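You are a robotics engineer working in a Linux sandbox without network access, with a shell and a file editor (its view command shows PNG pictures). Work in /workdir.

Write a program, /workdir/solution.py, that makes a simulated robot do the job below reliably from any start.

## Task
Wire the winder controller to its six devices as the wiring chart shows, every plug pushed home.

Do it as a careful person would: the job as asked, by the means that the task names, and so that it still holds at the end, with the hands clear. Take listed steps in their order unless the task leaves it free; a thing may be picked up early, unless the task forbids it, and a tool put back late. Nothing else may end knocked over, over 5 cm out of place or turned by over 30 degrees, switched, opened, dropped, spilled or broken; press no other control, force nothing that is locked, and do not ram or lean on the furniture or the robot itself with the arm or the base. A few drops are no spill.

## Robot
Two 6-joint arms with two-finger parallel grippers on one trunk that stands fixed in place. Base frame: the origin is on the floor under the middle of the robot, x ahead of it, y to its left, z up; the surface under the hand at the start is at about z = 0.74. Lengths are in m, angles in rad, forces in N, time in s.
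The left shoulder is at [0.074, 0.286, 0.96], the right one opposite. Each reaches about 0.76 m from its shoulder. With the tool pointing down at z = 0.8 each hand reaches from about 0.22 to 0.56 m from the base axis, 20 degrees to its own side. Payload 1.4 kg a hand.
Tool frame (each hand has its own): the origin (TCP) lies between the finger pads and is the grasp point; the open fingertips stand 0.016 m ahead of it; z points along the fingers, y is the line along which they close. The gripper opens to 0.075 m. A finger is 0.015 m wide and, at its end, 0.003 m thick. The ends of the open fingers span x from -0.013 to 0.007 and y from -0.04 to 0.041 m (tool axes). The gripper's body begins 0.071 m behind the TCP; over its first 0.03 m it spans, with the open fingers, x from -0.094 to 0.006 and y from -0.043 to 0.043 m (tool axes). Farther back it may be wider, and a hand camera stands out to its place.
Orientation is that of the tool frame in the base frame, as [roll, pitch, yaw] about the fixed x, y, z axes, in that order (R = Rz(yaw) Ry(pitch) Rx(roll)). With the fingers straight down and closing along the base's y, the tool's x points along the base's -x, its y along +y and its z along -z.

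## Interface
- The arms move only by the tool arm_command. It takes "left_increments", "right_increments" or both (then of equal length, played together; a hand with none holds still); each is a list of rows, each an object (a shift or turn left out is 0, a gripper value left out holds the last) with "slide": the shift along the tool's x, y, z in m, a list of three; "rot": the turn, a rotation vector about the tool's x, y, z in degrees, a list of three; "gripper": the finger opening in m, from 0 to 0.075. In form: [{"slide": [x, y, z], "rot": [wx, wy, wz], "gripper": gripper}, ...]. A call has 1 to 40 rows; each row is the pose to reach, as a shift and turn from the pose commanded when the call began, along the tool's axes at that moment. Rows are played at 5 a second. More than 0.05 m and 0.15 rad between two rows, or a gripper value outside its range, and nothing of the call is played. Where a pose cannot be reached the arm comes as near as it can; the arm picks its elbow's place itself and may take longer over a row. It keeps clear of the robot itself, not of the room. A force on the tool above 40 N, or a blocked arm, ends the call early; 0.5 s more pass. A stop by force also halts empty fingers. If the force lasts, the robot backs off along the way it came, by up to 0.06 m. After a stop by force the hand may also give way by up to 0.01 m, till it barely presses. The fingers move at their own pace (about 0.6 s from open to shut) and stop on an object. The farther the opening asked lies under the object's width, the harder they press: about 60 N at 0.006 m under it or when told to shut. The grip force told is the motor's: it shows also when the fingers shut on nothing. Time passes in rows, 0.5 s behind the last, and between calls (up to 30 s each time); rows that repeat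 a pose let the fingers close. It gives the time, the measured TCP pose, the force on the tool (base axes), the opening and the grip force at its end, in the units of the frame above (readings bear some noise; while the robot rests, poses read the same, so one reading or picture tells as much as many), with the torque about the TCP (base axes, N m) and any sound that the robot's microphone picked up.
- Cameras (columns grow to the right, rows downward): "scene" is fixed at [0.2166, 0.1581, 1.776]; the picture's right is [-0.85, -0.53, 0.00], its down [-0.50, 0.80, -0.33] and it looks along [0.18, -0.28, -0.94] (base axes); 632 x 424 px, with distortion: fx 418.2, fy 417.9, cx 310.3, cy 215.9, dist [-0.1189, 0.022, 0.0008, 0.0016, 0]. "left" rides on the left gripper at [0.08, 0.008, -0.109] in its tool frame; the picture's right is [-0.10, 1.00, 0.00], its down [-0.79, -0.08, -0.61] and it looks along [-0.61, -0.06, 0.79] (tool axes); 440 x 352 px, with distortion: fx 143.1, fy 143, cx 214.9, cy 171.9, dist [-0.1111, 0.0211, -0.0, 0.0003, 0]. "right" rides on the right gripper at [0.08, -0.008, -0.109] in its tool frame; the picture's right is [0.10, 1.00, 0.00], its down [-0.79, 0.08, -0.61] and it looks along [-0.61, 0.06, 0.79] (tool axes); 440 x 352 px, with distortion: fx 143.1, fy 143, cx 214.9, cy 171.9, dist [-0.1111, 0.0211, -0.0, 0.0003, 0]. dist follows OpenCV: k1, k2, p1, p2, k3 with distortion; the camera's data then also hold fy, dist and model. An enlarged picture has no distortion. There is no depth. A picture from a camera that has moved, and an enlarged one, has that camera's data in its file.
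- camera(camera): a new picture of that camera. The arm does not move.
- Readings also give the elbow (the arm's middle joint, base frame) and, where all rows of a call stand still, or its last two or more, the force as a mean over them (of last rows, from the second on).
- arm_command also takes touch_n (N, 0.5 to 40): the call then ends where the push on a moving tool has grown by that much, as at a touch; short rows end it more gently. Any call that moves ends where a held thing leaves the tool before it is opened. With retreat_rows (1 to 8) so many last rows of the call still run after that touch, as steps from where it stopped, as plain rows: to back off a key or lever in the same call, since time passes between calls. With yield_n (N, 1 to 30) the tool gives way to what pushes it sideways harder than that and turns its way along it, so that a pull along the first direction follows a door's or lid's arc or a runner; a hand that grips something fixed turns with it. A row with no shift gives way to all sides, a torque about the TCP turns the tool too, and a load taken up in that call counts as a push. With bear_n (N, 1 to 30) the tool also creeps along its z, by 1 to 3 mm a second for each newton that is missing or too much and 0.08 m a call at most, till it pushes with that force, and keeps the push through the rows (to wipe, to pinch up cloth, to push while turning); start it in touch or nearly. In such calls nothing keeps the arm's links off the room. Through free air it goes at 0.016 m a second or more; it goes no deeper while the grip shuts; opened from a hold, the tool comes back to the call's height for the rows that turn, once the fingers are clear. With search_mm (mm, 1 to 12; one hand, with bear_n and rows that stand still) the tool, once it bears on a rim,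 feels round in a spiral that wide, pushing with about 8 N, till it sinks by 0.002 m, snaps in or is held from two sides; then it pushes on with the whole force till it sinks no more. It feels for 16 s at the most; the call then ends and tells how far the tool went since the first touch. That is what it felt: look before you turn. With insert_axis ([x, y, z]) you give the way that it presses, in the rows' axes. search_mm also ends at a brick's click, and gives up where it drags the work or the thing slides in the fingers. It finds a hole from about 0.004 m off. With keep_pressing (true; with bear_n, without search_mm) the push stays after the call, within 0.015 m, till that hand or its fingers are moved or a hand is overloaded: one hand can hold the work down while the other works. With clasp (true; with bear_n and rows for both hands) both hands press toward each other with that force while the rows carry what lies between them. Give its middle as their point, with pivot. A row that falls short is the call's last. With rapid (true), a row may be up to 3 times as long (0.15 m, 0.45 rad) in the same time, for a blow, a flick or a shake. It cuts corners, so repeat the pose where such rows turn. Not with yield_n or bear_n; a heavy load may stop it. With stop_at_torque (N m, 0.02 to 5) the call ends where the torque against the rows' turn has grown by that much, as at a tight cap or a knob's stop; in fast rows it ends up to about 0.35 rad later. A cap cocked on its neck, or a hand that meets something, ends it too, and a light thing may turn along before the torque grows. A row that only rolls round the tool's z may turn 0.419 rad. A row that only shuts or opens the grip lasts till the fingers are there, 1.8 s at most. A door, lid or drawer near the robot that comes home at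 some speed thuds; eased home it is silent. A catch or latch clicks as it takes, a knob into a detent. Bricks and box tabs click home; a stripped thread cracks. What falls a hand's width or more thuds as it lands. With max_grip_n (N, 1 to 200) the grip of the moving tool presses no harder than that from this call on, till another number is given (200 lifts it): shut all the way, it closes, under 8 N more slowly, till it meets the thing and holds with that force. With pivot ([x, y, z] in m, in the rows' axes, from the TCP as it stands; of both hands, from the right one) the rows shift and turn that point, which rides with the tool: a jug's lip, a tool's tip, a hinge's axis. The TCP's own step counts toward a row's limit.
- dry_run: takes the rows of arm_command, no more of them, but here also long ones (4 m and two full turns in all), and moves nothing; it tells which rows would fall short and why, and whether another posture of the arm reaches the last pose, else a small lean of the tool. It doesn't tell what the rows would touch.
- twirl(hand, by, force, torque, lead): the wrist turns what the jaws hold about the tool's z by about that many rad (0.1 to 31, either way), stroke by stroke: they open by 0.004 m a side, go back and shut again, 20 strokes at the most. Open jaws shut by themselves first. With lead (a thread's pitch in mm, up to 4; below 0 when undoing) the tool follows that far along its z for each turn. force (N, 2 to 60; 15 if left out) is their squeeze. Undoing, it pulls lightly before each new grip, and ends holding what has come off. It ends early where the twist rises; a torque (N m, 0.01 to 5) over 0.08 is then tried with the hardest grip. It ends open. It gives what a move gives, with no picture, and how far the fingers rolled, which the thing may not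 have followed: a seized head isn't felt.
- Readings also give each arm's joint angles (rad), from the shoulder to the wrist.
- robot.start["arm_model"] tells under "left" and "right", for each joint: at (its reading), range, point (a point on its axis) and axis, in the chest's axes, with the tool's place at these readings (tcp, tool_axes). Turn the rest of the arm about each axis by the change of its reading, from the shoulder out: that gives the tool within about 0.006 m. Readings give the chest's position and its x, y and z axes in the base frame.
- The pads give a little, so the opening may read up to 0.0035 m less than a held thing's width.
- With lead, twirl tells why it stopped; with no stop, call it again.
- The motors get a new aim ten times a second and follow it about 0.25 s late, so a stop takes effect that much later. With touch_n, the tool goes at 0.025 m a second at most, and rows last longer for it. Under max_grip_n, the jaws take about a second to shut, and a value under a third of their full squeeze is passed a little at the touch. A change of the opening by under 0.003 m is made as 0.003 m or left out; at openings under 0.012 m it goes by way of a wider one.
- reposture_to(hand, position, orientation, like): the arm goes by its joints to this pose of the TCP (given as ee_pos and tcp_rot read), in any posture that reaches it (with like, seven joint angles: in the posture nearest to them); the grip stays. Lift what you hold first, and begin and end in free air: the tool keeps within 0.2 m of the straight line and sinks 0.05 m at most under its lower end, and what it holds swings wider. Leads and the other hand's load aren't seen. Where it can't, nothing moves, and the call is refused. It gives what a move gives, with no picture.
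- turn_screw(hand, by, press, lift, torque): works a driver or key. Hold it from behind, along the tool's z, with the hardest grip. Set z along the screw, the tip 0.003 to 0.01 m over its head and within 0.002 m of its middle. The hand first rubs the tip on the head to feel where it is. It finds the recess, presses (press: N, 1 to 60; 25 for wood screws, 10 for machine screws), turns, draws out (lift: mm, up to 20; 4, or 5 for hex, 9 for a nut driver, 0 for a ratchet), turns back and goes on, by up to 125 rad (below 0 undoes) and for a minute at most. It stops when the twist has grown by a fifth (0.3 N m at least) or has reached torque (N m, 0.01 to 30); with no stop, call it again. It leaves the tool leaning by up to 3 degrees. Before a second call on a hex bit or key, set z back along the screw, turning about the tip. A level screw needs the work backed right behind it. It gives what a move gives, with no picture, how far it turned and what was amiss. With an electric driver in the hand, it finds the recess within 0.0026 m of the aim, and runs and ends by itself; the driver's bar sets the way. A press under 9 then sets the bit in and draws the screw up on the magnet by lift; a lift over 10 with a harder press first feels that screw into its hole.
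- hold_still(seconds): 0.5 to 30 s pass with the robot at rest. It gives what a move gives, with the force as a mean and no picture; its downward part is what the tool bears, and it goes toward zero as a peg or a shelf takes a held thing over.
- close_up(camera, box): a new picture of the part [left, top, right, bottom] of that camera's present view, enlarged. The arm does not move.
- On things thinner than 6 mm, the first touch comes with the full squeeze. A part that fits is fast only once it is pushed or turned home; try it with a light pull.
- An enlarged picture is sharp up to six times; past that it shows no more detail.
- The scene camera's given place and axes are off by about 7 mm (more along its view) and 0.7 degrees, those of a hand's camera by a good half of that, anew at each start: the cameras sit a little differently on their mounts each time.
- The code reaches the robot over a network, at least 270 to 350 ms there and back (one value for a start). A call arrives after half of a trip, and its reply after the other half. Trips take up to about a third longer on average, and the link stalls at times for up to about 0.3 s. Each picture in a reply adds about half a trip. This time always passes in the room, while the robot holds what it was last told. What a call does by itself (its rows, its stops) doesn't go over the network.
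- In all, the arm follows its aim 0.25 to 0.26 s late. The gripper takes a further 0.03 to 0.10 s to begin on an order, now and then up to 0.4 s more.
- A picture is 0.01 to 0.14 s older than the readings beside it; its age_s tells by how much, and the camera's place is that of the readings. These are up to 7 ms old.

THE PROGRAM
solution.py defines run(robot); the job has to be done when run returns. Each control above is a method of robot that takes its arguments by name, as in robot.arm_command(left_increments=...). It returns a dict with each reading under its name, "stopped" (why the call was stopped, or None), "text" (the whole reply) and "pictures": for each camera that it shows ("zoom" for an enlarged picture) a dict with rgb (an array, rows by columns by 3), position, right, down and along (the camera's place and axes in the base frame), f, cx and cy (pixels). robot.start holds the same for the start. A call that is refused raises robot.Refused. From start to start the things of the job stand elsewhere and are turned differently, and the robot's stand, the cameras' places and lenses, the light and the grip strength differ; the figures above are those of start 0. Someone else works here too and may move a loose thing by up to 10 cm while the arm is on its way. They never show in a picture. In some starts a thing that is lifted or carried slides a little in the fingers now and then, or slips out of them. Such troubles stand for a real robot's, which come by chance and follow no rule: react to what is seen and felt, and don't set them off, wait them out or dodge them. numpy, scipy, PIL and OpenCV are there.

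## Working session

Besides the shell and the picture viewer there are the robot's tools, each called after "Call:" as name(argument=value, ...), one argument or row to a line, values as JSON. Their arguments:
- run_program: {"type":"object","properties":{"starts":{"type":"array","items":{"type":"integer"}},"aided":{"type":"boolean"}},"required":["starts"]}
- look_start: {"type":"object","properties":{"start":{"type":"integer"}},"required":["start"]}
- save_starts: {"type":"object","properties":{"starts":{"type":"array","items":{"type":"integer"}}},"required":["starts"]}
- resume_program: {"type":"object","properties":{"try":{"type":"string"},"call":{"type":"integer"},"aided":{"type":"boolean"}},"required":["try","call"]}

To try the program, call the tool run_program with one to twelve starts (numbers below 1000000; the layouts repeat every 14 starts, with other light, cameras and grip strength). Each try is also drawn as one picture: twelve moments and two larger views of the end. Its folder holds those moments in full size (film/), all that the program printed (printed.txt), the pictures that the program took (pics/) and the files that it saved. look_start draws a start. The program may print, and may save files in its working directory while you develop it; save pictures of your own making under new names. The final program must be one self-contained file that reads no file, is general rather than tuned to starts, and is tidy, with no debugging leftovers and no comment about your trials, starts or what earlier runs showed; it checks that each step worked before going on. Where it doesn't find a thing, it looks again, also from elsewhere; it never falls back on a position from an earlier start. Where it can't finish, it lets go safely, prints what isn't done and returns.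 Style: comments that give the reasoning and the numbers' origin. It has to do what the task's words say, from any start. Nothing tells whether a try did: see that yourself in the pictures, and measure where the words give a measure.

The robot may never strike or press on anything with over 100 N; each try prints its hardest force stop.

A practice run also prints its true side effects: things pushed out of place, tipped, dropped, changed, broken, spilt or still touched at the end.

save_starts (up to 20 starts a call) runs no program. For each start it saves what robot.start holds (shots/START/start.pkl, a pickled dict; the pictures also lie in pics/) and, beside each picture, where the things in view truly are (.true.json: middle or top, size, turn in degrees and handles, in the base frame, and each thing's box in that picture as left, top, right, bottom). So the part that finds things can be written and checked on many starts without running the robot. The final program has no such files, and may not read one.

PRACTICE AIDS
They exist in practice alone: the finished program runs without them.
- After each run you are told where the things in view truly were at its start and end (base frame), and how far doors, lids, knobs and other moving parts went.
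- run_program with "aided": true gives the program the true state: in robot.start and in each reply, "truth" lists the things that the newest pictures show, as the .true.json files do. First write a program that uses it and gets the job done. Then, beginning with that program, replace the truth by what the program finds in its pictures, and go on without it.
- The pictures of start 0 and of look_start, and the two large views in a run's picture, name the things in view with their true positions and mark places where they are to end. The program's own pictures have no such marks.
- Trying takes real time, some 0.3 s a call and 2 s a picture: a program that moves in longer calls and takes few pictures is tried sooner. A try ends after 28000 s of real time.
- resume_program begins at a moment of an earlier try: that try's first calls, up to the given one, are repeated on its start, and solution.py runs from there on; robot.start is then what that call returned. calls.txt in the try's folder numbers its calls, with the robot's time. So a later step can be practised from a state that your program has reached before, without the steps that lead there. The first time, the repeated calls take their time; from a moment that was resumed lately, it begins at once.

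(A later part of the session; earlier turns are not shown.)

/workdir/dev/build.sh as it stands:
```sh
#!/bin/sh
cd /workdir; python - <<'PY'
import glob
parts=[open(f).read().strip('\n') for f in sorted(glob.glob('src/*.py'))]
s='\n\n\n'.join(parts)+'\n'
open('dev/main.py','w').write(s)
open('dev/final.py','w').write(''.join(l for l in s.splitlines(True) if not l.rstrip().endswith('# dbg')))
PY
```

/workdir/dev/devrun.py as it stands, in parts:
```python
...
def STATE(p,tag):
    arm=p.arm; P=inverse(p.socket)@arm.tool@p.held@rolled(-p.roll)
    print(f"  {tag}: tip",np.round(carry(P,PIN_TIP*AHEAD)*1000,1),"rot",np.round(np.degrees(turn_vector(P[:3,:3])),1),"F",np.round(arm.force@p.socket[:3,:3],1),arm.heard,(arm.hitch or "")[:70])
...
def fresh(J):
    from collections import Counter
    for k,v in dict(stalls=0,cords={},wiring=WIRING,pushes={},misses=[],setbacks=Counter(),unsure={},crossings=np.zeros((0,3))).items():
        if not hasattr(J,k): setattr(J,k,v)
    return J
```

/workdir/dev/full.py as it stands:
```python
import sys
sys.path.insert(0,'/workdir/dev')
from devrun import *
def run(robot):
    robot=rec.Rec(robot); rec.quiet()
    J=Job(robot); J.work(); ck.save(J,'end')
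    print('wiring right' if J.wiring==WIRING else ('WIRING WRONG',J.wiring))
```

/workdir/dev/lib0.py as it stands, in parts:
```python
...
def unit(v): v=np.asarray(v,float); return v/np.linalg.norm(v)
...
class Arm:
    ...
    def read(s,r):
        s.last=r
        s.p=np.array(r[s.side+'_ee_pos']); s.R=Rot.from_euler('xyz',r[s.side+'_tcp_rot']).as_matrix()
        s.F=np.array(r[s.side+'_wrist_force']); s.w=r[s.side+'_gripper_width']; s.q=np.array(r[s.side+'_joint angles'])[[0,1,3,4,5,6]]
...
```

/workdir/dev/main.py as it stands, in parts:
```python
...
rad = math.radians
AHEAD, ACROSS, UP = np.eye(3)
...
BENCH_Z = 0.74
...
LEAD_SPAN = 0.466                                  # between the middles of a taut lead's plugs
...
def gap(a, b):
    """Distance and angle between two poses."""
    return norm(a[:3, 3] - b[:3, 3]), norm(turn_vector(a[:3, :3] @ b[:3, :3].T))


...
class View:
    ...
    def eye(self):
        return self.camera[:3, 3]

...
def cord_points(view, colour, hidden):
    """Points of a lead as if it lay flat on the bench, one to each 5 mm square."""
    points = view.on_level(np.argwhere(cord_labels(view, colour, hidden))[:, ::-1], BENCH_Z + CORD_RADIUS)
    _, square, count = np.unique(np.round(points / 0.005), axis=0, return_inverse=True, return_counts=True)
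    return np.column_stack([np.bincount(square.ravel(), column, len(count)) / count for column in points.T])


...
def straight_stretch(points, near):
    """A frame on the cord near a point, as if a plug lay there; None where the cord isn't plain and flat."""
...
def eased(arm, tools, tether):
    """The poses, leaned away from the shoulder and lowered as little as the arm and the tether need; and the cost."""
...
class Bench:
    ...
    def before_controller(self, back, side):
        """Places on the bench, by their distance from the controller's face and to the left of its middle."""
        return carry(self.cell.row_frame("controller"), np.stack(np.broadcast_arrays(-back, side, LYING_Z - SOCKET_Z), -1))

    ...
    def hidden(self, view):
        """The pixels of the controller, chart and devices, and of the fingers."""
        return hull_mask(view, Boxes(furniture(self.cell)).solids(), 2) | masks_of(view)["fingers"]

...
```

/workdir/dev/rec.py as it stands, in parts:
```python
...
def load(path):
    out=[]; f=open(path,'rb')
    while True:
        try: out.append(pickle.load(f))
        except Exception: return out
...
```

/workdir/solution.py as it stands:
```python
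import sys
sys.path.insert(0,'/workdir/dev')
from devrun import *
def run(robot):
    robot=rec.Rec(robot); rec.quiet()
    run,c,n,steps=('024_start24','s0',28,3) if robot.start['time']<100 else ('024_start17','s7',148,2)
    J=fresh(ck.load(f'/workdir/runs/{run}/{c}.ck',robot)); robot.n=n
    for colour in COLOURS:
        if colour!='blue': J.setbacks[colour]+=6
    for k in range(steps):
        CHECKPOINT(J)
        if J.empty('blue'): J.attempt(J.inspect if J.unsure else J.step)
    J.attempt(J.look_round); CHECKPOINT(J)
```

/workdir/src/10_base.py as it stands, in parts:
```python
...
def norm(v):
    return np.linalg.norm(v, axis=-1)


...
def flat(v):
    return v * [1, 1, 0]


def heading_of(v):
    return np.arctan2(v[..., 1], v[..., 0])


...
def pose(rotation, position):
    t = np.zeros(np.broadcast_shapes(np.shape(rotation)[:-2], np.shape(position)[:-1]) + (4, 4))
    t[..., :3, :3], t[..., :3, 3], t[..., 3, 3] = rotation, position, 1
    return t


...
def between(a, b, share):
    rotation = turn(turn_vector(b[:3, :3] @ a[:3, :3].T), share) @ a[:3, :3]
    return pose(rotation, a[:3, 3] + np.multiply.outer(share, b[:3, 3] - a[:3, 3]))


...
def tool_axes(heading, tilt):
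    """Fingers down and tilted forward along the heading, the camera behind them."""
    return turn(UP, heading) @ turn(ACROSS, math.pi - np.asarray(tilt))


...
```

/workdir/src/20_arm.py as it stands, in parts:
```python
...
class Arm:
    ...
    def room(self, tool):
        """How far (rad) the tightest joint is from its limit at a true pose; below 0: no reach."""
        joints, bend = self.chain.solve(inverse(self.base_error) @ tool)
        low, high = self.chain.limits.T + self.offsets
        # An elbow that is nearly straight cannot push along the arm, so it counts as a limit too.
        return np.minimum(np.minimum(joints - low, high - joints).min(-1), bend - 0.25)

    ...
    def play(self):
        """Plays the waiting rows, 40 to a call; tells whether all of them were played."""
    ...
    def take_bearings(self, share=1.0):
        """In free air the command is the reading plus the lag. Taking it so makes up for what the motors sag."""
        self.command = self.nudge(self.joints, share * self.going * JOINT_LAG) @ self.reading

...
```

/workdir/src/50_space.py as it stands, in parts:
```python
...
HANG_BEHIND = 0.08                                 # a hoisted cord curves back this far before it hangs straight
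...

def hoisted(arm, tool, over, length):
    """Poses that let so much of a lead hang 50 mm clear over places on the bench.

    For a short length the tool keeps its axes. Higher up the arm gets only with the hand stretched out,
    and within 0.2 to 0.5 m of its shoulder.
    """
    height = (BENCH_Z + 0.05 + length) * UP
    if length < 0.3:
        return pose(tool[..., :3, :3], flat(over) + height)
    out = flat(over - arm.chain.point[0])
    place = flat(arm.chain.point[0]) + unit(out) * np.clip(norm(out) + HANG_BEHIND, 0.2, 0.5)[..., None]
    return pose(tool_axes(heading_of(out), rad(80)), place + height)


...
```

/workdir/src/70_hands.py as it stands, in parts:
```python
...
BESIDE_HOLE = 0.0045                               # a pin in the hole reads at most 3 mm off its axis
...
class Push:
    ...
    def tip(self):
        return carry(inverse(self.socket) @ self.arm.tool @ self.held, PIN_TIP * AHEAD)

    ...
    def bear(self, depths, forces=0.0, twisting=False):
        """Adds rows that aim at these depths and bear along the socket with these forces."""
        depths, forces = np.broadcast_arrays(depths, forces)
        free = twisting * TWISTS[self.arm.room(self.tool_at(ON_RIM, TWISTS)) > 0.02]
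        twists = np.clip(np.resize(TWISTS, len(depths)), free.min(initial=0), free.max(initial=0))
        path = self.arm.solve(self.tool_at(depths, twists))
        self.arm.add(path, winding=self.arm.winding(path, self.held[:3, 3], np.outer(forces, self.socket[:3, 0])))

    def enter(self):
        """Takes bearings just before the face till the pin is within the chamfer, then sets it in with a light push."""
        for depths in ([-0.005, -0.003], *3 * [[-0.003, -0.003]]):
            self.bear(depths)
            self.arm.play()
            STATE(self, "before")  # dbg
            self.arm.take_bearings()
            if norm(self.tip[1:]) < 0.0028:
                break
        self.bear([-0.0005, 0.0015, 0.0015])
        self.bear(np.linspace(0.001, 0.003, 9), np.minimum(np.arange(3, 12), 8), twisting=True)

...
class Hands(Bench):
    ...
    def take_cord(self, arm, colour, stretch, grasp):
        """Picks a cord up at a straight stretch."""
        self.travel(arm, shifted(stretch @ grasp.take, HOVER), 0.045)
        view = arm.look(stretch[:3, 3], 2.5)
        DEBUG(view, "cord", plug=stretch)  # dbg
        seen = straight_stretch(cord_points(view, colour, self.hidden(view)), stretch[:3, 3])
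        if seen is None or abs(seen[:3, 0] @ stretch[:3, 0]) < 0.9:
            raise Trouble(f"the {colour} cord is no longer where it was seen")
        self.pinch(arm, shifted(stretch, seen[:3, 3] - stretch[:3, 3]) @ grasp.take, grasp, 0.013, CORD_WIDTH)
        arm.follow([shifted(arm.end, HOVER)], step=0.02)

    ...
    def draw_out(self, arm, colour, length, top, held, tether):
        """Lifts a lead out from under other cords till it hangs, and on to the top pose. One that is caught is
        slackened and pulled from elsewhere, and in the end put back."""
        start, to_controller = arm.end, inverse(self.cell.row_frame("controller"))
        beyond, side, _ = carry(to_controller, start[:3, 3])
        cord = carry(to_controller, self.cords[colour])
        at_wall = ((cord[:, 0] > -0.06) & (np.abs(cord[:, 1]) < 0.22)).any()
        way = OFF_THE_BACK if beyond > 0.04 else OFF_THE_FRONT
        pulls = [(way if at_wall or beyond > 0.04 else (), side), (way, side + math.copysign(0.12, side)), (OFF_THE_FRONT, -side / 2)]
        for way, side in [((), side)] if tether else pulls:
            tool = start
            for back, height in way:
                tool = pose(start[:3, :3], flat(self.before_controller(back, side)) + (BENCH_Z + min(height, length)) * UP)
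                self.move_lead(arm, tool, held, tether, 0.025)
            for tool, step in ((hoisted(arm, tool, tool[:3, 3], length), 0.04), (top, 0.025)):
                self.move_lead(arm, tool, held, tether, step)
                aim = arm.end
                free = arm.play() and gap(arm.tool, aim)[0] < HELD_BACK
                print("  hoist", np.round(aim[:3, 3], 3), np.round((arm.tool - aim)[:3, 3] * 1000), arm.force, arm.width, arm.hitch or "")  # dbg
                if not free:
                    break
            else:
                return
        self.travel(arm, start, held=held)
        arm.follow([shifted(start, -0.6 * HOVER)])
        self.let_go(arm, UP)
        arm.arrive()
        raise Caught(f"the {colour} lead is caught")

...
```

```bash
cd /workdir; cat src/80_job.py src/90_run.py
```

```text
# ---- Choosing what to do next ----------------------------------------------------------------
# A plug taken straight into a socket; spot is where the lead's other plug is laid, if that is loose too.
Connection = namedtuple("Connection", "cost arm colour name hold grasp spot")
# A lead held at a plug or a stretch of cord and laid down anew, so that one of its plugs lands as given.
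Relaying = namedtuple("Relaying", "cost arm colour hold grasp at_plug length landing end tether")
PLAIN_GRASP = Grasp(35, 0, 0, False)
TURNED_ROUND = pose(turn(UP, math.pi), np.zeros(3))
BOLD_AFTER = 2                                     # setbacks after which the hand may press cords out of its way
RELAYING_COST = 24                                 # a grasp that costs more than this is the worse choice


def cheapest(steps):
    return min((step for step in steps if step.cost < 50), key=lambda step: step.cost, default=None)


def distance_to(points, others):
    """For each point, how far off the nearest of the others is, as seen from above."""
    return cdist(points[:, :2], others[:, :2]).min(1, initial=1.0)


class Planner(Hands):
    """Weighs the ways to go on. A cost of 4 is a tight fit in one respect; from 50 on a way is out of the question."""

    def __init__(self, robot):
        super().__init__(robot)
        self.wiring = {}                           # colour -> the names of its two sockets
        self.pushes = {}                           # (side, socket name) -> the cost of pushing, for each grasp
        self.misses = []                           # the tool's poses in picks that failed
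        self.stalls = 0                            # looks at the bench that gave no way to go on
        self.setbacks = Counter()                  # colour -> steps that did not seat a plug

    def empty(self, colour):
        return [name for name in self.wiring[colour] if name not in self.seated]

    def homes(self, colour):
        return [seat(self.socket(name)) for name in self.wiring[colour]]

    def push_costs(self, arm, name):
        if (arm.side, name) not in self.pushes:
            others = [(seat(self.socket(other)), *PLUG_BOX) for names in self.wiring.values() for other in names if other != name]
            fixed = Boxes([TRUNK, *furniture(self.cell), *others])
            # Tilted by 35 degrees the hand is clear of the face, and its camera still of the bench.
            by_tilt = {grasp.tilt: push_cost(arm, self.socket(name), grasp.hold, fixed)[0] + abs(grasp.tilt - PLAIN_GRASP.tilt) / rad(15)
                       for grasp in GRASPS if not (grasp.roll or grasp.swing or grasp.flipped)}
            self.pushes[arm.side, name] = np.array([by_tilt[grasp.tilt] + 100 * grasp.flipped for grasp in GRASPS])
        return self.pushes[arm.side, name]

    def raised(self, but=None):
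        points = np.concatenate([self.crossings, *(points for colour, points in self.cords.items() if colour != but)])
        return points[points[:, 2] > RAISED_Z]

    def take_costs(self, arm, colour, plug, grasps):
        loose = Boxes([(other, *PLUG_BOX) for plugs in self.lying.values() for other in plugs
                       if other is not plug and gap(other, plug)[0] < 0.1])
        costs = take_costs(arm, plug, grasps, self.fixed(), loose, self.raised(), self.setbacks[colour] >= BOLD_AFTER)
        for miss in self.misses:
            # After a miss, a grasp that has the hand's body 30 mm elsewhere gets its chance first.
            if norm(miss[:3, 3] - plug[:3, 3]) < 0.025:
                bodies = carry(plug @ [grasp.take for grasp in grasps], -0.1 * UP)
                costs += 8 + 12 * (norm(bodies - carry(miss, -0.1 * UP)) < 0.03)
        return costs

    def spots(self):
        """Places to lay a plug: between the rows of devices, and no nearer to the bench's edge than they are."""
        back, side = np.meshgrid(np.arange(0.07, 0.27, 0.015), np.arange(-0.26, 0.27, 0.02))
        return self.before_controller(back.ravel(), side.ravel())

    def landing_costs(self, colour, plugs, name):
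        """How badly placed each of these plugs would be, to be taken into the named socket."""
        middles, tools = plugs[:, :3, 3], plugs @ PLAIN_GRASP.take
        pushes = [self.push_costs(arm, name).min() for arm in self.arms]
        costs = np.min([reach_cost(arm, tools, shifted(tools, HOVER)) + push - min(pushes)
                        + shortfall(Boxes([TRUNK]).clearance(tools, hand_points(arm, 0.02)), 0.005, 0.03)
                        for arm, push in zip(self.arms, pushes)], 0)
        # A plug lands within some 30 mm of its aim, and may swing round; the hand's camera needs 0.15 m behind it.
        costs += shortfall(middles[:, 0] - TRUNK[2][0], 0.06, 0.17)
        others = [plug[:3, 3] for other in COLOURS if other != colour for plug in self.lying[other]]
        costs += 2 * np.minimum(shortfall(distance_to(middles, np.vstack([self.raised(colour), *others])), 0.02, 0.07), 10)
        costs += np.minimum(shortfall(distance_to(middles - 0.13 * plugs[:, :3, 0], self.raised(colour)), 0.0, 0.03), 4) / 2
        # Near the lead's own seat the plug would lie in the lee of its own arch.
        costs += sum(shortfall(norm(middles - place), 0.0, 0.3) * 3 for place in self.seats(colour))
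        cords = np.concatenate([points for other, points in self.cords.items() if other != colour])
        return costs + np.minimum(shortfall(distance_to(middles, cords), 0.0, 0.025), 4) / 3

    def connection(self, colour):
        """The cheapest way to take one of a lead's plugs straight into a socket, if there is one."""
        ways = []
        for arm, plug in itertools.product(self.arms, self.lying[colour]):
            takes = self.take_costs(arm, colour, plug, GRASPS)
            for name in self.empty(colour):
                costs = takes + self.push_costs(arm, name)
                if costs.min() < RELAYING_COST + 4 * self.setbacks[colour]:
                    cost, spot = (0, None) if self.seats(colour) else self.best_spot(arm, colour, name)
                    # Changing hands takes time.
                    ways.append(Connection(costs.min() + cost + arm.parked, arm, colour, name, plug, GRASPS[costs.argmin()], spot))
        return min(ways, key=lambda way: way.cost, default=None)

    def best_spot(self, arm, colour, name):
        """Where a lead's other plug is to land while the first goes into the named socket, and the cost of that."""
        home, (other,) = seat(self.socket(name)), set(self.wiring[colour]) - {name}
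        spots = self.spots()
        out = flat(spots - home[:3, 3])
        slack, bend = LEAD_SPAN - norm(out), np.abs(angle_about(UP, -home[:3, 0], out))
        keep = (slack > 0) & (slack < 0.25) & (bend < rad(75))
        spots, out, slack, bend = spots[keep], out[keep], slack[keep], bend[keep]
        beyond = norm(flat(hoisted(arm, home, spots, LEAD_SPAN)[:, :3, 3] - spots)) - HANG_BEHIND
        costs = (self.landing_costs(colour, frame(spots, unit(out)), other)
                 + (slack / 0.06) ** 2 + (bend / rad(35)) ** 2 + (beyond / 0.03) ** 2)
        return min(costs.min(), 25), spots[costs.argmin()]

    def holds(self, colour):
        """Ways to get hold of a lead: (frame there, whether it is a plug's, length of lead to the plug to be laid).

        A cord's frame points toward that plug: the loose one, or of two the farther one.
        """
        points, seats = self.cords[colour], self.seats(colour)
        holds = [(plug, True, 0.0 if seats else LEAD_SPAN) for plug in self.lying[colour]]
        if len(points) > 20:
            ends = [*seats, *(plug[:3, 3] for plug in self.lying[colour]), points[norm(points - points.mean(0)).argmax()]]
            along = lengths_along(points, ends[0])
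            others = np.concatenate([cord for other, cord in self.cords.items() if other != colour])
            # The fingers keep 25 mm from a plug's cone, and clear of the other cords.
            for length in np.arange(0.07, min(LEAD_SPAN, along.max()) - 0.06, 0.02):
                stretch = straight_stretch(points, points[np.abs(along - length).argmin()])
                if stretch is not None and distance_to(stretch[None, :3, 3], others)[0] > 0.011:
                    local = carry(inverse(stretch), points)
                    near = norm(local) < 0.02
                    onward = bool(seats) or length < LEAD_SPAN / 2
                    if (local[near, 0] @ (along[near] - along[near].mean()) > 0) != onward:
                        stretch = stretch @ TURNED_ROUND
                    holds.append((stretch, False, LEAD_SPAN - length if onward else length))
        return holds

    def relaying(self, colour):
        """The cheapest way to lay a lead anew, so that one of its plugs can be taken."""
        seats, fixed, takes = self.seats(colour), self.fixed(), []
        for (hold, at_plug, length), arm in itertools.product(self.holds(colour), self.arms):
            grasps = GRASPS if at_plug else CORD_GRASPS
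            costs = self.take_costs(arm, colour, hold, grasps) + 2 * (not at_plug) + (length / 0.04 if seats else 0)
            takes.append((costs.min(), arm, hold, grasps[costs.argmin()], at_plug, length))
        spots, ways = self.spots()[::3], level(np.radians(np.arange(0, 360, 30)))
        landings = frame(np.repeat(spots, len(ways), 0), np.tile(ways, (len(spots), 1)))
        placing = np.min([self.landing_costs(colour, landings, name) for name in self.empty(colour)], 0)
        landings, placing = landings[placing < placing.min() + 12], placing[placing < placing.min() + 12]
        steps = []
        for cost, arm, hold, grasp, at_plug, length in sorted(takes, key=lambda take: take[0])[:8]:
            ends = landings @ back_by(length) @ (TURNED_ROUND if at_plug and length else np.eye(4))
            tools = shifted(ends @ grasp.hold, HOVER)
            costs = placing + reach_cost(arm, tools, ends @ grasp.hold) + 100 * (distance_to(ends[:, :3, 3], self.spots()) > 0.04)
            tether = (seats[0], LEAD_SPAN - length - 0.02) if seats else None
            if tether:
                costs += 100 * (norm(tools[:, :3, 3] - tether[0]) > tether[1])
                # The cord is to run on toward its seat, and not to double back.
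                costs += 4 * (1 - dot(landings[:, :3, 0], unit(ends[:, :3, 3] - tether[0])))
            fair = costs < 50
            if fair.any():
                costs[fair] += shortfall(fixed.clearance(tools[fair], hand_points(arm, 0.028)), 0.01, 0.03)
                costs[fair] += eased(arm, hoisted(arm, tools[fair], landings[fair, :3, 3], length), tether)[1]
                best = costs.argmin()
                steps.append(Relaying(cost + costs[best], arm, colour, hold, grasp, at_plug, length, landings[best], ends[best], tether))
        return cheapest(steps)

    def outlooks(self, loose):
        """For each wholly loose lead, what all of them will cost to take if that one goes first.

        Each finished lead stands in the way of the later ones, with its two plugs and its arches.
        """
        unfinished = [colour for colour in COLOURS if self.empty(colour)]
        nothing, arches = Boxes([]), np.reshape([point for colour in COLOURS for point in self.cords[colour] if point[2] > RAISED_Z], (-1, 3))
        costs, jams = {}, {}                       # colour -> finished lead (or None) -> the cost of each way to take it
        for colour in loose:
            costs[colour] = {other: [RELAYING_COST] for other in (None, *unfinished)}
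            for arm, plug in itertools.product(self.arms, self.lying[colour]):
                pushes = np.min([self.push_costs(arm, name) for name in self.wiring[colour]], 0)
                now = take_costs(arm, plug, GRASPS, self.fixed(), nothing, arches) + pushes
                good = np.argsort(now)[:30]
                costs[colour][None] += list(now[good])
                for other in set(unfinished) - {colour}:
                    loop, plugs = final_loop(*self.homes(other)), Boxes([(home, *PLUG_BOX) for home in self.homes(other)])
                    later = take_costs(arm, plug, [GRASPS[k] for k in good], plugs, nothing, loop[loop[:, 2] > RAISED_Z])
                    costs[colour][other] += list(later + pushes[good])
            # Where a cord runs under a seated plug, the plug at its end may jam there.
            cord = self.cords[colour]
            cord = cord[distance_to(cord, np.reshape(self.lying[colour], (-1, 4, 4))[:, :3, 3]) > 0.04]
            for other in unfinished:
                jams[colour, other] = 6 * (distance_to(np.array(self.homes(other))[:, :3, 3], cord).min() < 0.03)

        @functools.cache
        def total(first, rest):
            done = [other for other in unfinished if other != first and other not in rest]
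            cost = np.max([costs[first][other] for other in (None, *done)], 0).min()
            # A lead that has to be laid anew is drawn out the more easily, the fewer lie over it.
            cost += 2 * (len(loose) - len(rest)) * (cost >= RELAYING_COST)
            cost += sum(jams[first, other] for other in done)
            return cost + min((total(other, rest - {other}) for other in rest), default=0)

        return {colour: total(colour, frozenset(loose) - {colour}) for colour in loose}

    def next_step(self):
        """A lead that is begun is finished first, as its loose plug would get buried; setbacks put a lead off."""
        unfinished = [colour for colour in COLOURS if self.empty(colour)]
        outlooks = self.outlooks([colour for colour in unfinished if not self.seats(colour)])
        ranks, steps = {}, {}
        for colour in unfinished:
            steps[colour] = self.connection(colour)
            # What lies on a plug for now may be gone after another lead's turn.
            now = steps[colour].cost / 4 if steps[colour] else 10
            ranks[colour] = 5 * self.setbacks[colour] + (outlooks[colour] - min(outlooks.values()) + now if colour in outlooks else -15)
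            print(f"    {colour} rank {ranks[colour]:.1f} outlook {outlooks.get(colour, 0):.1f}", (way := steps[colour]) and f"{way.cost:.1f} {way.arm.side} {way.name} {np.round(way.hold[:2, 3], 3)}")  # dbg
        for colour in sorted(unfinished, key=ranks.get):
            # Each lead has two plugs; one that has not been seen may be the better one to take.
            if steps[colour] is None and len(self.lying[colour]) < len(self.empty(colour)):
                self.search(lambda: len(self.lying[colour]) == len(self.empty(colour)))
            if step := steps[colour] or self.connection(colour) or self.relaying(colour):
                return step
        if all(self.setbacks[colour] >= BOLD_AFTER for colour in unfinished) and not self.misses:
            return None
        self.setbacks, self.misses = self.setbacks | Counter(BOLD_AFTER * unfinished), []
        return self.next_step()


# ---- The job -------------------------------------------------------------------------------
MOST_STEPS = 45                                    # twelve plugs and four looks at them make 16, if all goes well
MOST_STALLS = 4


class Job(Planner):
    def take(self, arm, colour, hold, grasp, at_plug=True):
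        self.misses.append(hold @ grasp.take)      # till the fingers are known to hold it
        held = (self.take_plug if at_plug else self.take_cord)(arm, colour, hold, grasp)
        self.misses.pop()
        return held

    def relay(self, step):
        held = self.take(step.arm, step.colour, step.hold, step.grasp, step.at_plug)
        self.lying[step.colour] = []
        if step.length:
            end = shifted(step.end @ step.grasp.hold, HOVER)
            self.lay(step.arm, step.colour, step.length, step.landing[:3, 3], end, held, step.tether)
            self.let_go(step.arm, UP)
        else:
            self.put_down(step.arm, held, step.landing, step.tether)

    def connect(self, step):
        arm, colour, home = step.arm, step.colour, seat(self.socket(step.name))
        tether = next(((place, LEAD_SPAN - 0.005) for place in self.seats(colour)), None)
        held = self.take(arm, colour, step.hold, step.grasp)
        roll = rolled(push_cost(arm, self.socket(step.name), inverse(held), self.fixed())[1])
        try:
            if tether:
                # A long straight run leaves the cord behind its plug, and not across the next sockets.
                for distance in (0.16, 0.12, 0.08):
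                    tool = shifted(home @ back_by(distance) @ roll @ inverse(held), 0.035 * UP)
                    if arm.room(tool) > 0.1 and self.fixed().clearance(tool, hand_points(arm, arm.width)) > 0.02:
                        self.travel(arm, tool, held=held, tether=tether)
                        break
            else:
                self.lying[colour] = []
                self.lay(arm, colour, LEAD_SPAN, step.spot, shifted(home @ back_by(LEAD_IN) @ roll @ inverse(held), 0.03 * UP), held)
            self.insert(arm, colour, step.name, held, tether)
        except Trouble:
            # Next time another tilt of the hand, or the other arm, gets its chance.
            self.pushes[arm.side, step.name] += [2 + 2 * (grasp.tilt == step.grasp.tilt) for grasp in GRASPS]
            arm.play()
            if PLUG_WIDTH[0] < arm.width < 0.02:
                self.set_aside(arm, colour, step.name, held, tether)
            raise

    def set_aside(self, arm, colour, name, held, tether):
        """Lays a plug that did not go home on a free spot nearby, to be taken anew."""
        here, spots = arm.end @ held, self.spots()[::2]
        ways = level(heading_of(here[:3, 0]) + np.radians([0, 45, -45]))
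        plugs = frame(np.repeat(spots, len(ways), 0), np.tile(ways, (len(spots), 1)))
        tools = plugs @ inverse(held)
        costs = (self.landing_costs(colour, plugs, name) + norm(plugs[:, :3, 3] - here[:3, 3]) / 0.04
                 + reach_cost(arm, tools, shifted(tools, HOVER))
                 + shortfall(self.fixed().clearance(tools, hand_points(arm, 0.028)), 0.005, 0.02))
        if tether:
            costs += 100 * (norm(tools[:, :3, 3] - tether[0]) > tether[1] - 0.02)
        self.put_down(arm, held, plugs[costs.argmin()], tether)

    def step(self):
        """Looks at the bench, and plugs one plug in or lays one lead anew."""
        self.look_round()
        step = self.next_step()
        if step is None:
            self.stalls += 1
            raise Trouble("no lead can be taken as it lies")
        print(type(step).__name__, step.colour, step.arm.side, f"cost {step.cost:.1f}", np.round(np.degrees([step.grasp.tilt, step.grasp.roll, step.grasp.swing])), step.grasp.flipped, *((step.name, np.round(step.hold[:2, 3], 3), round(math.degrees(heading_of(step.hold[:3, 0]))), "spot", step.spot) if isinstance(step, Connection) else (step.hold[:2, 3], step.at_plug, round(step.length, 3), "landing", step.landing[:2, 3], step.landing[:2, 0])), "t", max(arm.reply["time"] for arm in self.arms))  # dbg
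        self.setbacks[step.colour] += 1
        try:
            (self.connect if isinstance(step, Connection) else self.relay)(step)
        except Caught:                             # pulled from its other end, the lead may come free
            self.misses.append(step.hold @ step.grasp.take)
            raise
        if isinstance(step, Connection):
            self.setbacks[step.colour] = 0
            if not any(map(self.empty, COLOURS)):  # any plug may have been tugged at since it went in
                self.unsure = dict.fromkeys(self.seated, MOST_OUT) | self.unsure

    def inspect(self):
        """Looks at three sockets side by side: a plug that is missing is struck off, one that stands out is pushed again."""
        hand = min(self.arms, key=lambda arm: arm.parked).end[:3, 3]
        row, k = min(self.unsure, key=lambda name: norm(self.socket(name)[:3, 3] - hand))
        outs = {name: [] for name in self.unsure if name[0] == row and name[1] // 3 == k // 3}
        middle, views = self.socket((row, k // 3 * 3 + 1)), 0
        arm = min(self.arms, key=lambda arm: norm(arm.chain.point[0] - middle[:3, 3]))
        for swing in (0, 25, -25):                 # a doubt is settled from both sides
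            view = self.view_of(arm, carry(middle, -0.01 * AHEAD), heading_of(middle[:3, 0]) + rad(swing), rad(35), 0.27, 2.6)
            views += view is not None
            DEBUG(view, "inspect") if view else None  # dbg
            for name in outs if view else []:
                if (out := standing_out(view, row, self.socket(name), self.seated[name])) is not None:
                    outs[name].append(out)
            if all(seen and np.median(seen) < self.unsure[name] - 0.0005 for name, seen in outs.items()):
                break
        print("inspect", {name: np.round(np.array(seen) * 1000, 1).tolist() for name, seen in outs.items()})  # dbg
        if not views:
            raise Trouble(f"the {row} sockets cannot be looked at")
        for name, seen in outs.items():
            if not seen:
                del self.seated[name]
            elif np.median(seen) > self.unsure[name]:
                self.unsure[name] = MOST_OUT
                arm = min(self.arms, key=lambda arm: self.push_costs(arm, name).min())
                grasp = GRASPS[(self.push_costs(arm, name) + [grasp.cost for grasp in GRASPS]).argmin()]
                self.pushes[arm.side, name] += [1 + 2 * (other.tilt == grasp.tilt) for other in GRASPS]
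                self.push_again(arm, name, grasp, float(np.median(seen)))
                continue
            del self.unsure[name]

    def prepare(self):
        self.survey()
        self.wiring = self.read_chart()

    def attempt(self, action):
        """After trouble the move that was begun is finished, and what a hand still holds is let go of."""
        try:
            action()
        except (Trouble, self.robot.Refused, ValueError, cv2.error) as trouble:
            print("Trouble:", trouble)
            traceback.print_exc(file=sys.stdout) if not isinstance(trouble, Trouble) else None  # dbg
            for arm in self.arms:
                arm.play()
                if arm.width < 0.02:
                    self.let_go(arm, UP)
                    arm.play()

    def not_done(self):
        return [f"the {colour} plug is not known to be home in {row} socket {k + 1}" for colour in self.wiring
                for row, k in self.wiring[colour] if (row, k) not in self.seated or (row, k) in self.unsure]

    def work(self):
        for _ in range(3):
            if not self.wiring:
                self.attempt(self.prepare)
        for _ in range(MOST_STEPS):
            CHECKPOINT(self)  # dbg
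            if self.not_done() and self.stalls < MOST_STALLS:
                self.attempt(self.inspect if self.unsure else self.step)
        for arm in 2 * self.arms:                  # a hand that is stopped on its way gets a second chance
            self.attempt(lambda: self.park(arm))
        print("; ".join(self.not_done()) or ("All twelve plugs are home." if self.wiring else "Nothing is wired."))


def run(robot):
    Job(robot).work()
```

```bash
cd /workdir; cp -r src src_v7; python - <<'PY'
import re
def sub(path, old, new):
    s=open(path).read(); assert s.count(old)==1,(path,old,s.count(old)); open(path,'w').write(s.replace(old,new))
sub('src/50_space.py','''def hoisted(arm, tool, over, length):
    """Poses that let so much of a lead hang 50 mm clear over places on the bench.

    For a short length the tool keeps its axes. Higher up the arm gets only with the hand stretched out,
    and within 0.2 to 0.5 m of its shoulder.
    """
    height = (BENCH_Z + 0.05 + length) * UP
    if length < 0.3:
        return pose(tool[..., :3, :3], flat(over) + height)
    out = flat(over - arm.chain.point[0])
    place = flat(arm.chain.point[0]) + unit(out) * np.clip(norm(out) + HANG_BEHIND, 0.2, 0.5)[..., None]
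    return pose(tool_axes(heading_of(out), rad(80)), place + height)
''','''def hoisted(arm, tool, over, length, clear=0.05):
    """Poses that let so much of a lead hang clear over places on the bench.

    For a short length the tool keeps its axes. Higher up the arm gets only with the hand stretched out
    (the more so, the higher), and within 0.2 to 0.5 m of its shoulder.
    """
    height = BENCH_Z + clear + length
    if length < 0.3:
        return pose(tool[..., :3, :3], flat(over) + height * UP)
    tilt, farthest = (np.interp(height, (1.26, 1.38), ends) for ends in ((rad(80), rad(100)), (0.5, 0.45)))
    out = flat(over - arm.chain.point[0])
    place = flat(arm.chain.point[0]) + unit(out) * np.clip(norm(out) + HANG_BEHIND, 0.2, farthest)[..., None]
    return pose(tool_axes(heading_of(out), tilt), place + height * UP)
''')
sub('src/70_hands.py','''        for way, side in [((), side)] if tether else pulls:
            tool = start
''','''        # A plugged-in lead that spans this one rides up on its far plug, and slips off within 0.17 m.
        clear = 0.17 if self.seated and not tether else 0.05
        for way, side in [((), side)] if tether else pulls:
            tool = start
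''')
sub('src/70_hands.py','(hoisted(arm, tool, tool[:3, 3], length), 0.04)','(hoisted(arm, tool, tool[:3, 3], length, clear), 0.04)')
sub('src/70_hands.py','''        seen = straight_stretch(cord_points(view, colour, self.hidden(view)), stretch[:3, 3])
        if seen is None or abs(seen[:3, 0] @ stretch[:3, 0]) < 0.9:
''','''        # A cord that is draped over another is higher than was assumed, and so was seen some way off its place.
        points = cord_points(view, colour, self.hidden(view))
        seen = straight_stretch(points, min(points, key=lambda point: norm(point - stretch[:3, 3]), default=stretch[:3, 3]))
        if seen is None or gap(seen, stretch)[0] > 0.03 or abs(seen[:3, 0] @ stretch[:3, 0]) < 0.9:
''')
sub('src/70_hands.py','''        """Takes bearings just before the face till the pin is within the chamfer, then sets it in with a light push."""
        for depths in ([-0.005, -0.003], *3 * [[-0.003, -0.003]]):
            self.bear(depths)
            self.arm.play()
            STATE(self, "before")  # dbg
            self.arm.take_bearings()
            if norm(self.tip[1:]) < 0.0028:
                break
        self.bear([-0.0005, 0.0015, 0.0015])
''','''        """Takes bearings just before the face till the pin is near the hole, then sets it in with a light push.

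        The aim never goes back: joints that reverse would take up their friction, each in its own time.
        """
        for _ in range(4):
            self.bear(np.clip(self.depth, [-0.005, -0.003], 0.0))
            self.arm.play()
            STATE(self, "before")  # dbg
            self.arm.take_bearings()
            if norm(self.tip[1:]) < BESIDE_HOLE:
                break
        self.bear(np.clip(self.depth, [-0.0005, 0.0015, 0.0015], 0.0015))
''')
sub('src/90_run.py','MOST_STEPS = 45 ','MOST_STEPS = 60 ')
PY
sh dev/build.sh; cat dev/devrun.py dev/rec.py dev/ck.py; cat dev/lg.sh; ls runs | tail -8; df -h /workdir | tail -1
```

```text
import sys
sys.path.insert(0,'/workdir/dev')
import main
from main import *
import rec,pickle,ck
np.set_printoptions(precision=4,suppress=True,linewidth=250)
_f=[None]; _n=[0]; _last=[None]
def DEBUG(v,tag,**k):
    if _f[0] is None: _f[0]=open('views.pkl','wb')
    pickle.dump((tag,v.rgb.astype(np.uint8),v.camera,getattr(v,'tool',np.eye(4)),v.f,v.centre,getattr(v,'width',0),k),_f[0]); _f[0].flush()
    if tag in ('bad grip','top','chart','inspect'): print(f'    [view {_n[0]} {tag}]')
    _n[0]+=1
def STATE(p,tag):
    arm=p.arm; P=inverse(p.socket)@arm.tool@p.held@rolled(-p.roll)
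    print(f"  {tag}: tip",np.round(carry(P,PIN_TIP*AHEAD)*1000,1),"rot",np.round(np.degrees(turn_vector(P[:3,:3])),1),"F",np.round(arm.force@p.socket[:3,:3],1),arm.heard,(arm.hitch or "")[:70])
_k=[0]
def CHECKPOINT(J):
    if _last[0]==J.robot.n: return
    _last[0]=J.robot.n; ck.save(J,f's{_k[0]}'); _k[0]+=1
main.DEBUG=DEBUG; main.STATE=STATE; main.CHECKPOINT=CHECKPOINT
CH={'yellow':(0,'left',2),'orange':(1,'left',0),'purple':(2,'left',1),'white':(3,'right',0),'blue':(4,'right',1),'red':(5,'right',2)}
WIRING={c:(('controller',k),(row,j)) for c,(k,row,j) in CH.items()}
def fresh(J):
    from collections import Counter
    for k,v in dict(stalls=0,cords={},wiring=WIRING,pushes={},misses=[],setbacks=Counter(),unsure={},crossings=np.zeros((0,3))).items():
        if not hasattr(J,k): setattr(J,k,v)
    return J
import pickle,sys,time,zlib
class Rec:
    """Records every call and reply."""
    def __init__(s,robot,name='calls.pkl'):
        s._r=robot; s.start=robot.start; s.Refused=robot.Refused; s.n=0; s._f=open(name,'wb'); pickle.dump(('start',{},robot.start,0),s._f)
    def __getattr__(s,k):
        if k.startswith('__'): raise AttributeError(k)
        def f(**kw):
            t=time.time(); r=getattr(s._r,k)(**kw); s.n+=1
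            pickle.dump((k,kw,r,time.time()-t),s._f); s._f.flush(); return r
        return f
def load(path):
    out=[]; f=open(path,'rb')
    while True:
        try: out.append(pickle.load(f))
        except Exception: return out
def quiet():
    sys.stdout=open('log.txt','w',buffering=1)
class Replay:
    """Gives the recorded replies in their order."""
    class Refused(Exception): pass
    def __init__(s,path,n=0):
        s._c=load(path); s.start=s._c[0][2]; s.n=n
    def __getattr__(s,k):
        if k.startswith('_'): raise AttributeError(k)
        def f(**kw):
            s.n+=1; assert s._c[s.n][0]==k,(s.n,k,s._c[s.n][0]); return s._c[s.n][2]
        return f
import pickle,os,numpy as np
def save(job,name):
    r=job.robot; job.robot=None
    for a in job.arms: a.robot=None
    views=job.cell.views; job.cell.views=[]
    pickle.dump(job,open(name+'.ck','wb')); job.cell.views=views
    job.robot=r
    for a in job.arms: a.robot=r
    print('checkpoint',name,'after call',getattr(r,'n',None))
def load(path,robot):
    job=pickle.load(open(path,'rb')); job.robot=robot
    for a in job.arms: a.robot=robot
    return job
#!/bin/sh
grep -v "rank\|checkpoint" /workdir/runs/$1/log.txt | sed 's/    \[view \([0-9]*\) .*/[v\1]/' | tr '\n' '\r' | sed 's/\]\r\[v/ /g; s/\(\[v[0-9 ]*\]\)\r/\1 /g' | tr '\r' '\n' | sed 's/  */ /g' | cut -c1-${2:-200}
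023_start18
024_start17
024_start24
025_start24
026_start24
027_start24
028_start24
029_start17
/dev/vda        252G  2.9G   79G   4% /
```

```bash
cd /workdir/dev; cat t54.py | head -60; cat > t60.py <<'PY'
from devrun import *
class R:
    class Refused(Exception): pass
J=fresh(ck.load('/workdir/runs/024_start17/s7.ck',R()))
import itertools
bad=0;n=0
for arm in J.arms:
    for back,side in itertools.product((0.05,0.2,0.27),(-0.25,-0.1,0.1,0.25)):
        p=J.before_controller(back,side)
        t=hoisted(arm,np.eye(4),p,LEAD_SPAN,0.17); t2=hoisted(arm,np.eye(4),p,LEAD_SPAN)
        e,c=eased(arm,t,None)
        print(arm.side,back,side,np.round(t[:3,3],3),'room %.2f'%arm.room(t),'cost %.1f'%c,'| %.2f'%arm.room(t2), 'path min room %.2f'%arm.room(between(t,t2,np.linspace(0,1,9))).min())
PY
python t60.py
```

```text
from devrun import *
import main
run,c,n=sys.argv[1],sys.argv[2],int(sys.argv[3])
R=rec.Replay(f'/workdir/runs/{run}/calls.pkl',n)
J=fresh(ck.load(f'/workdir/runs/{run}/{c}.ck',R)); main.DEBUG=lambda *a,**k:None
op=Arm.play
def play(s):
    k=len(s.waiting); j0=s.joints.copy(); g0=getattr(s,'g0',s.going*0); c0=s.chain.solve(s.command)[0]; ok=op(s); s.g0=s.going.copy()
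    if k: print('      ',R.n,k,'aim-q',np.round((s.aim-s.joints)*1000),'moved',np.round((s.joints-j0)*1000),'cmd',np.round((s.chain.solve(s.command)[0]-c0)*1000),'going',np.round(s.going,1))
    return ok
Arm.play=play
J.attempt(J.step)
left 0.05 -0.25 [ 0.31  -0.076  1.376] room 0.68 cost 0.0 | 0.71 path min room 0.68
left 0.05 -0.1 [ 0.36  -0.038  1.376] room 0.68 cost 0.0 | 0.71 path min room 0.68
left 0.05 0.1 [0.442 0.059 1.376] room 0.68 cost 0.0 | 0.71 path min room 0.68
left 0.05 0.25 [0.498 0.188 1.376] room 0.68 cost 0.0 | 0.73 path min room 0.68
left 0.2 -0.25 [ 0.234 -0.117  1.376] room 0.68 cost 0.0 | 0.71 path min room 0.68
left 0.2 -0.1 [ 0.279 -0.095  1.376] room 0.68 cost 0.0 | 0.71 path min room 0.68
left 0.2 0.1 [ 0.369 -0.009  1.376] room 0.73 cost 0.0 | 0.95 path min room 0.73
left 0.2 0.25 [0.387 0.167 1.376] room 0.92 cost 0.0 | 1.03 path min room 0.92
left 0.27 -0.25 [ 0.19  -0.133  1.376] room 0.68 cost 0.0 | 0.71 path min room 0.68
left 0.27 -0.1 [ 0.228 -0.12   1.376] room 0.68 cost 0.0 | 0.71 path min room 0.68
left 0.27 0.1 [ 0.289 -0.017  1.376] room 0.85 cost 0.0 | 1.07 path min room 0.85
left 0.27 0.25 [0.312 0.158 1.376] room 0.98 cost 0.0 | 0.91 path min room 0.91
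right 0.05 -0.25 [ 0.512 -0.304  1.376] room 0.68 cost 0.0 | 0.80 path min room 0.68
right 0.05 -0.1 [ 0.484 -0.145  1.376] room 0.68 cost 0.0 | 0.71 path min room 0.68
right 0.05 0.1 [ 0.402 -0.005  1.376] room 0.67 cost 0.0 | 0.71 path min room 0.67
right 0.05 0.25 [0.344 0.051 1.376] room 0.67 cost 0.0 | 0.71 path min room 0.67
right 0.2 -0.25 [ 0.391 -0.303  1.376] room 0.94 cost 0.0 | 1.00 path min room 0.94
right 0.2 -0.1 [ 0.38  -0.112  1.376] room 0.88 cost 0.0 | 1.07 path min room 0.88
right 0.2 0.1 [0.325 0.065 1.376] room 0.67 cost 0.0 | 0.71 path min room 0.67
right 0.2 0.25 [0.264 0.103 1.376] room 0.67 cost 0.0 | 0.70 path min room 0.67
right 0.27 -0.25 [ 0.321 -0.303  1.376] room 0.94 cost 0.0 | 0.84 path min room 0.84
right 0.27 -0.1 [ 0.303 -0.102  1.376] room 0.96 cost 0.0 | 0.97 path min room 0.96
right 0.27 0.1 [0.269 0.1   1.376] room 0.67 cost 0.0 | 0.82 path min room 0.67
right 0.27 0.25 [0.216 0.124 1.376] room 0.67 cost 0.0 | 0.70 path min room 0.67
```

```bash
cd /workdir; cp dev/full.py solution.py
```

```text
(no output)
```

Call:
run_program(
  starts=[105,101],
)

```text
start 105: the program ran to its end; ended at 948 s after 439 calls; force stops 10, the hardest at 53 N; side effects: none; picture: runs/030_start105/film.png
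truly, at the start (base frame, m): orange lead middle [0.258, -0.034, 0.743]; orange plug middle [0.265, 0.2, 0.748], turned -2.0 degrees; orange plug middle [0.251, -0.268, 0.748], turned 178.0 degrees; purple lead middle [0.426, -0.168, 0.744]; purple plug middle [0.455, 0.064, 0.748], turned -5.0 degrees; purple plug middle [0.422, -0.401, 0.748], turned -174.0 degrees; yellow lead middle [0.294, -0.146, 0.743]; yellow plug middle [0.285, 0.088, 0.748], turned 2.0 degrees; yellow plug middle [0.302, -0.38, 0.748], turned -178.0 degrees; red lead middle [0.203, -0.124, 0.743]; red plug middle [0.186, 0.109, 0.748], turned 4.0 degrees; red plug middle [0.219, -0.358, 0.748], turned -176.0 degrees; blue lead middle [0.438, -0.086, 0.743]; blue plug middle [0.409, 0.144, 0.748], turned 0.0 degrees; blue plug middle [0.453, -0.316, 0.748], turned 177.0 degrees; white lead middle [0.353, -0.033, 0.743]
truly, at the end (base frame, m): orange lead middle [0.276, 0.053, 0.756]; orange plug middle [0.235, 0.224, 0.782], turned 0.0 degrees; orange plug middle [0.453, -0.009, 0.782], turned -93.0 degrees; purple lead middle [0.351, 0.014, 0.763]; purple plug middle [0.454, -0.07, 0.783], turned -90.0 degrees; purple plug middle [0.325, 0.224, 0.782], turned 0.0 degrees; yellow lead middle [0.388, 0.019, 0.766]; yellow plug middle [0.415, 0.224, 0.782], turned -1.0 degrees; yellow plug middle [0.409, -0.007, 0.755], turned -87.0 degrees; red lead middle [0.37, -0.134, 0.775]; red plug middle [0.312, -0.072, 0.753], turned 84.0 degrees; red plug middle [0.454, -0.25, 0.782], turned -89.0 degrees; blue lead middle [0.36, -0.221, 0.767]; blue plug middle [0.325, -0.424, 0.782], turned 179.0 degrees; blue plug middle [0.453, -0.189, 0.782], turned -93.0 degrees; white lead middle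 [0.368, -0.221, 0.768]

start 101: the program ran to its end; ended at 713 s after 262 calls; force stops 0; side effects: none; picture: runs/030_start101/film.png
truly, at the start (base frame, m): orange lead middle [0.321, 0.0, 0.743]; orange plug middle [0.327, 0.234, 0.748], turned -2.0 degrees; orange plug middle [0.314, -0.233, 0.748], turned 178.0 degrees; purple lead middle [0.471, -0.119, 0.744]; purple plug middle [0.43, 0.111, 0.749], turned 19.0 degrees; purple plug middle [0.507, -0.35, 0.748], turned -167.0 degrees; yellow lead middle [0.377, -0.1, 0.743]; yellow plug middle [0.351, 0.132, 0.748], turned 7.0 degrees; yellow plug middle [0.404, -0.333, 0.748], turned -174.0 degrees; red lead middle [0.275, -0.079, 0.743]; red plug middle [0.24, 0.153, 0.748], turned 8.0 degrees; red plug middle [0.309, -0.31, 0.748], turned -172.0 degrees; blue lead middle [0.514, 0.058, 0.743]; blue plug middle [0.537, 0.291, 0.748], turned -8.0 degrees; blue plug middle [0.496, -0.175, 0.748], turned 178.0 degrees; white lead middle [0.453, 0.015, 0.744]
truly, at the end (base frame, m): orange lead middle [0.324, 0.092, 0.76]; orange plug middle [0.285, 0.274, 0.782], turned 0.0 degrees; orange plug middle [0.504, 0.04, 0.782], turned -89.0 degrees; purple lead middle [0.359, 0.08, 0.76]; purple plug middle [0.504, -0.02, 0.782], turned -90.0 degrees; purple plug middle [0.375, 0.274, 0.782], turned -1.0 degrees; yellow lead middle [0.39, 0.136, 0.766]; yellow plug middle [0.465, 0.274, 0.782], turned -1.0 degrees; yellow plug middle [0.504, 0.099, 0.782], turned 91.0 degrees; red lead middle [0.329, -0.208, 0.76]; red plug middle [0.504, -0.2, 0.782], turned -90.0 degrees; red plug middle [0.285, -0.374, 0.782], turned -180.0 degrees; blue lead middle [0.381, -0.219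, 0.758]; blue plug middle [0.503, -0.14, 0.783], turned -89.0 degrees; blue plug middle [0.375, -0.374, 0.782], turned 180.0 degrees; white lead middle [0.403, -0.194, 0.769]
```

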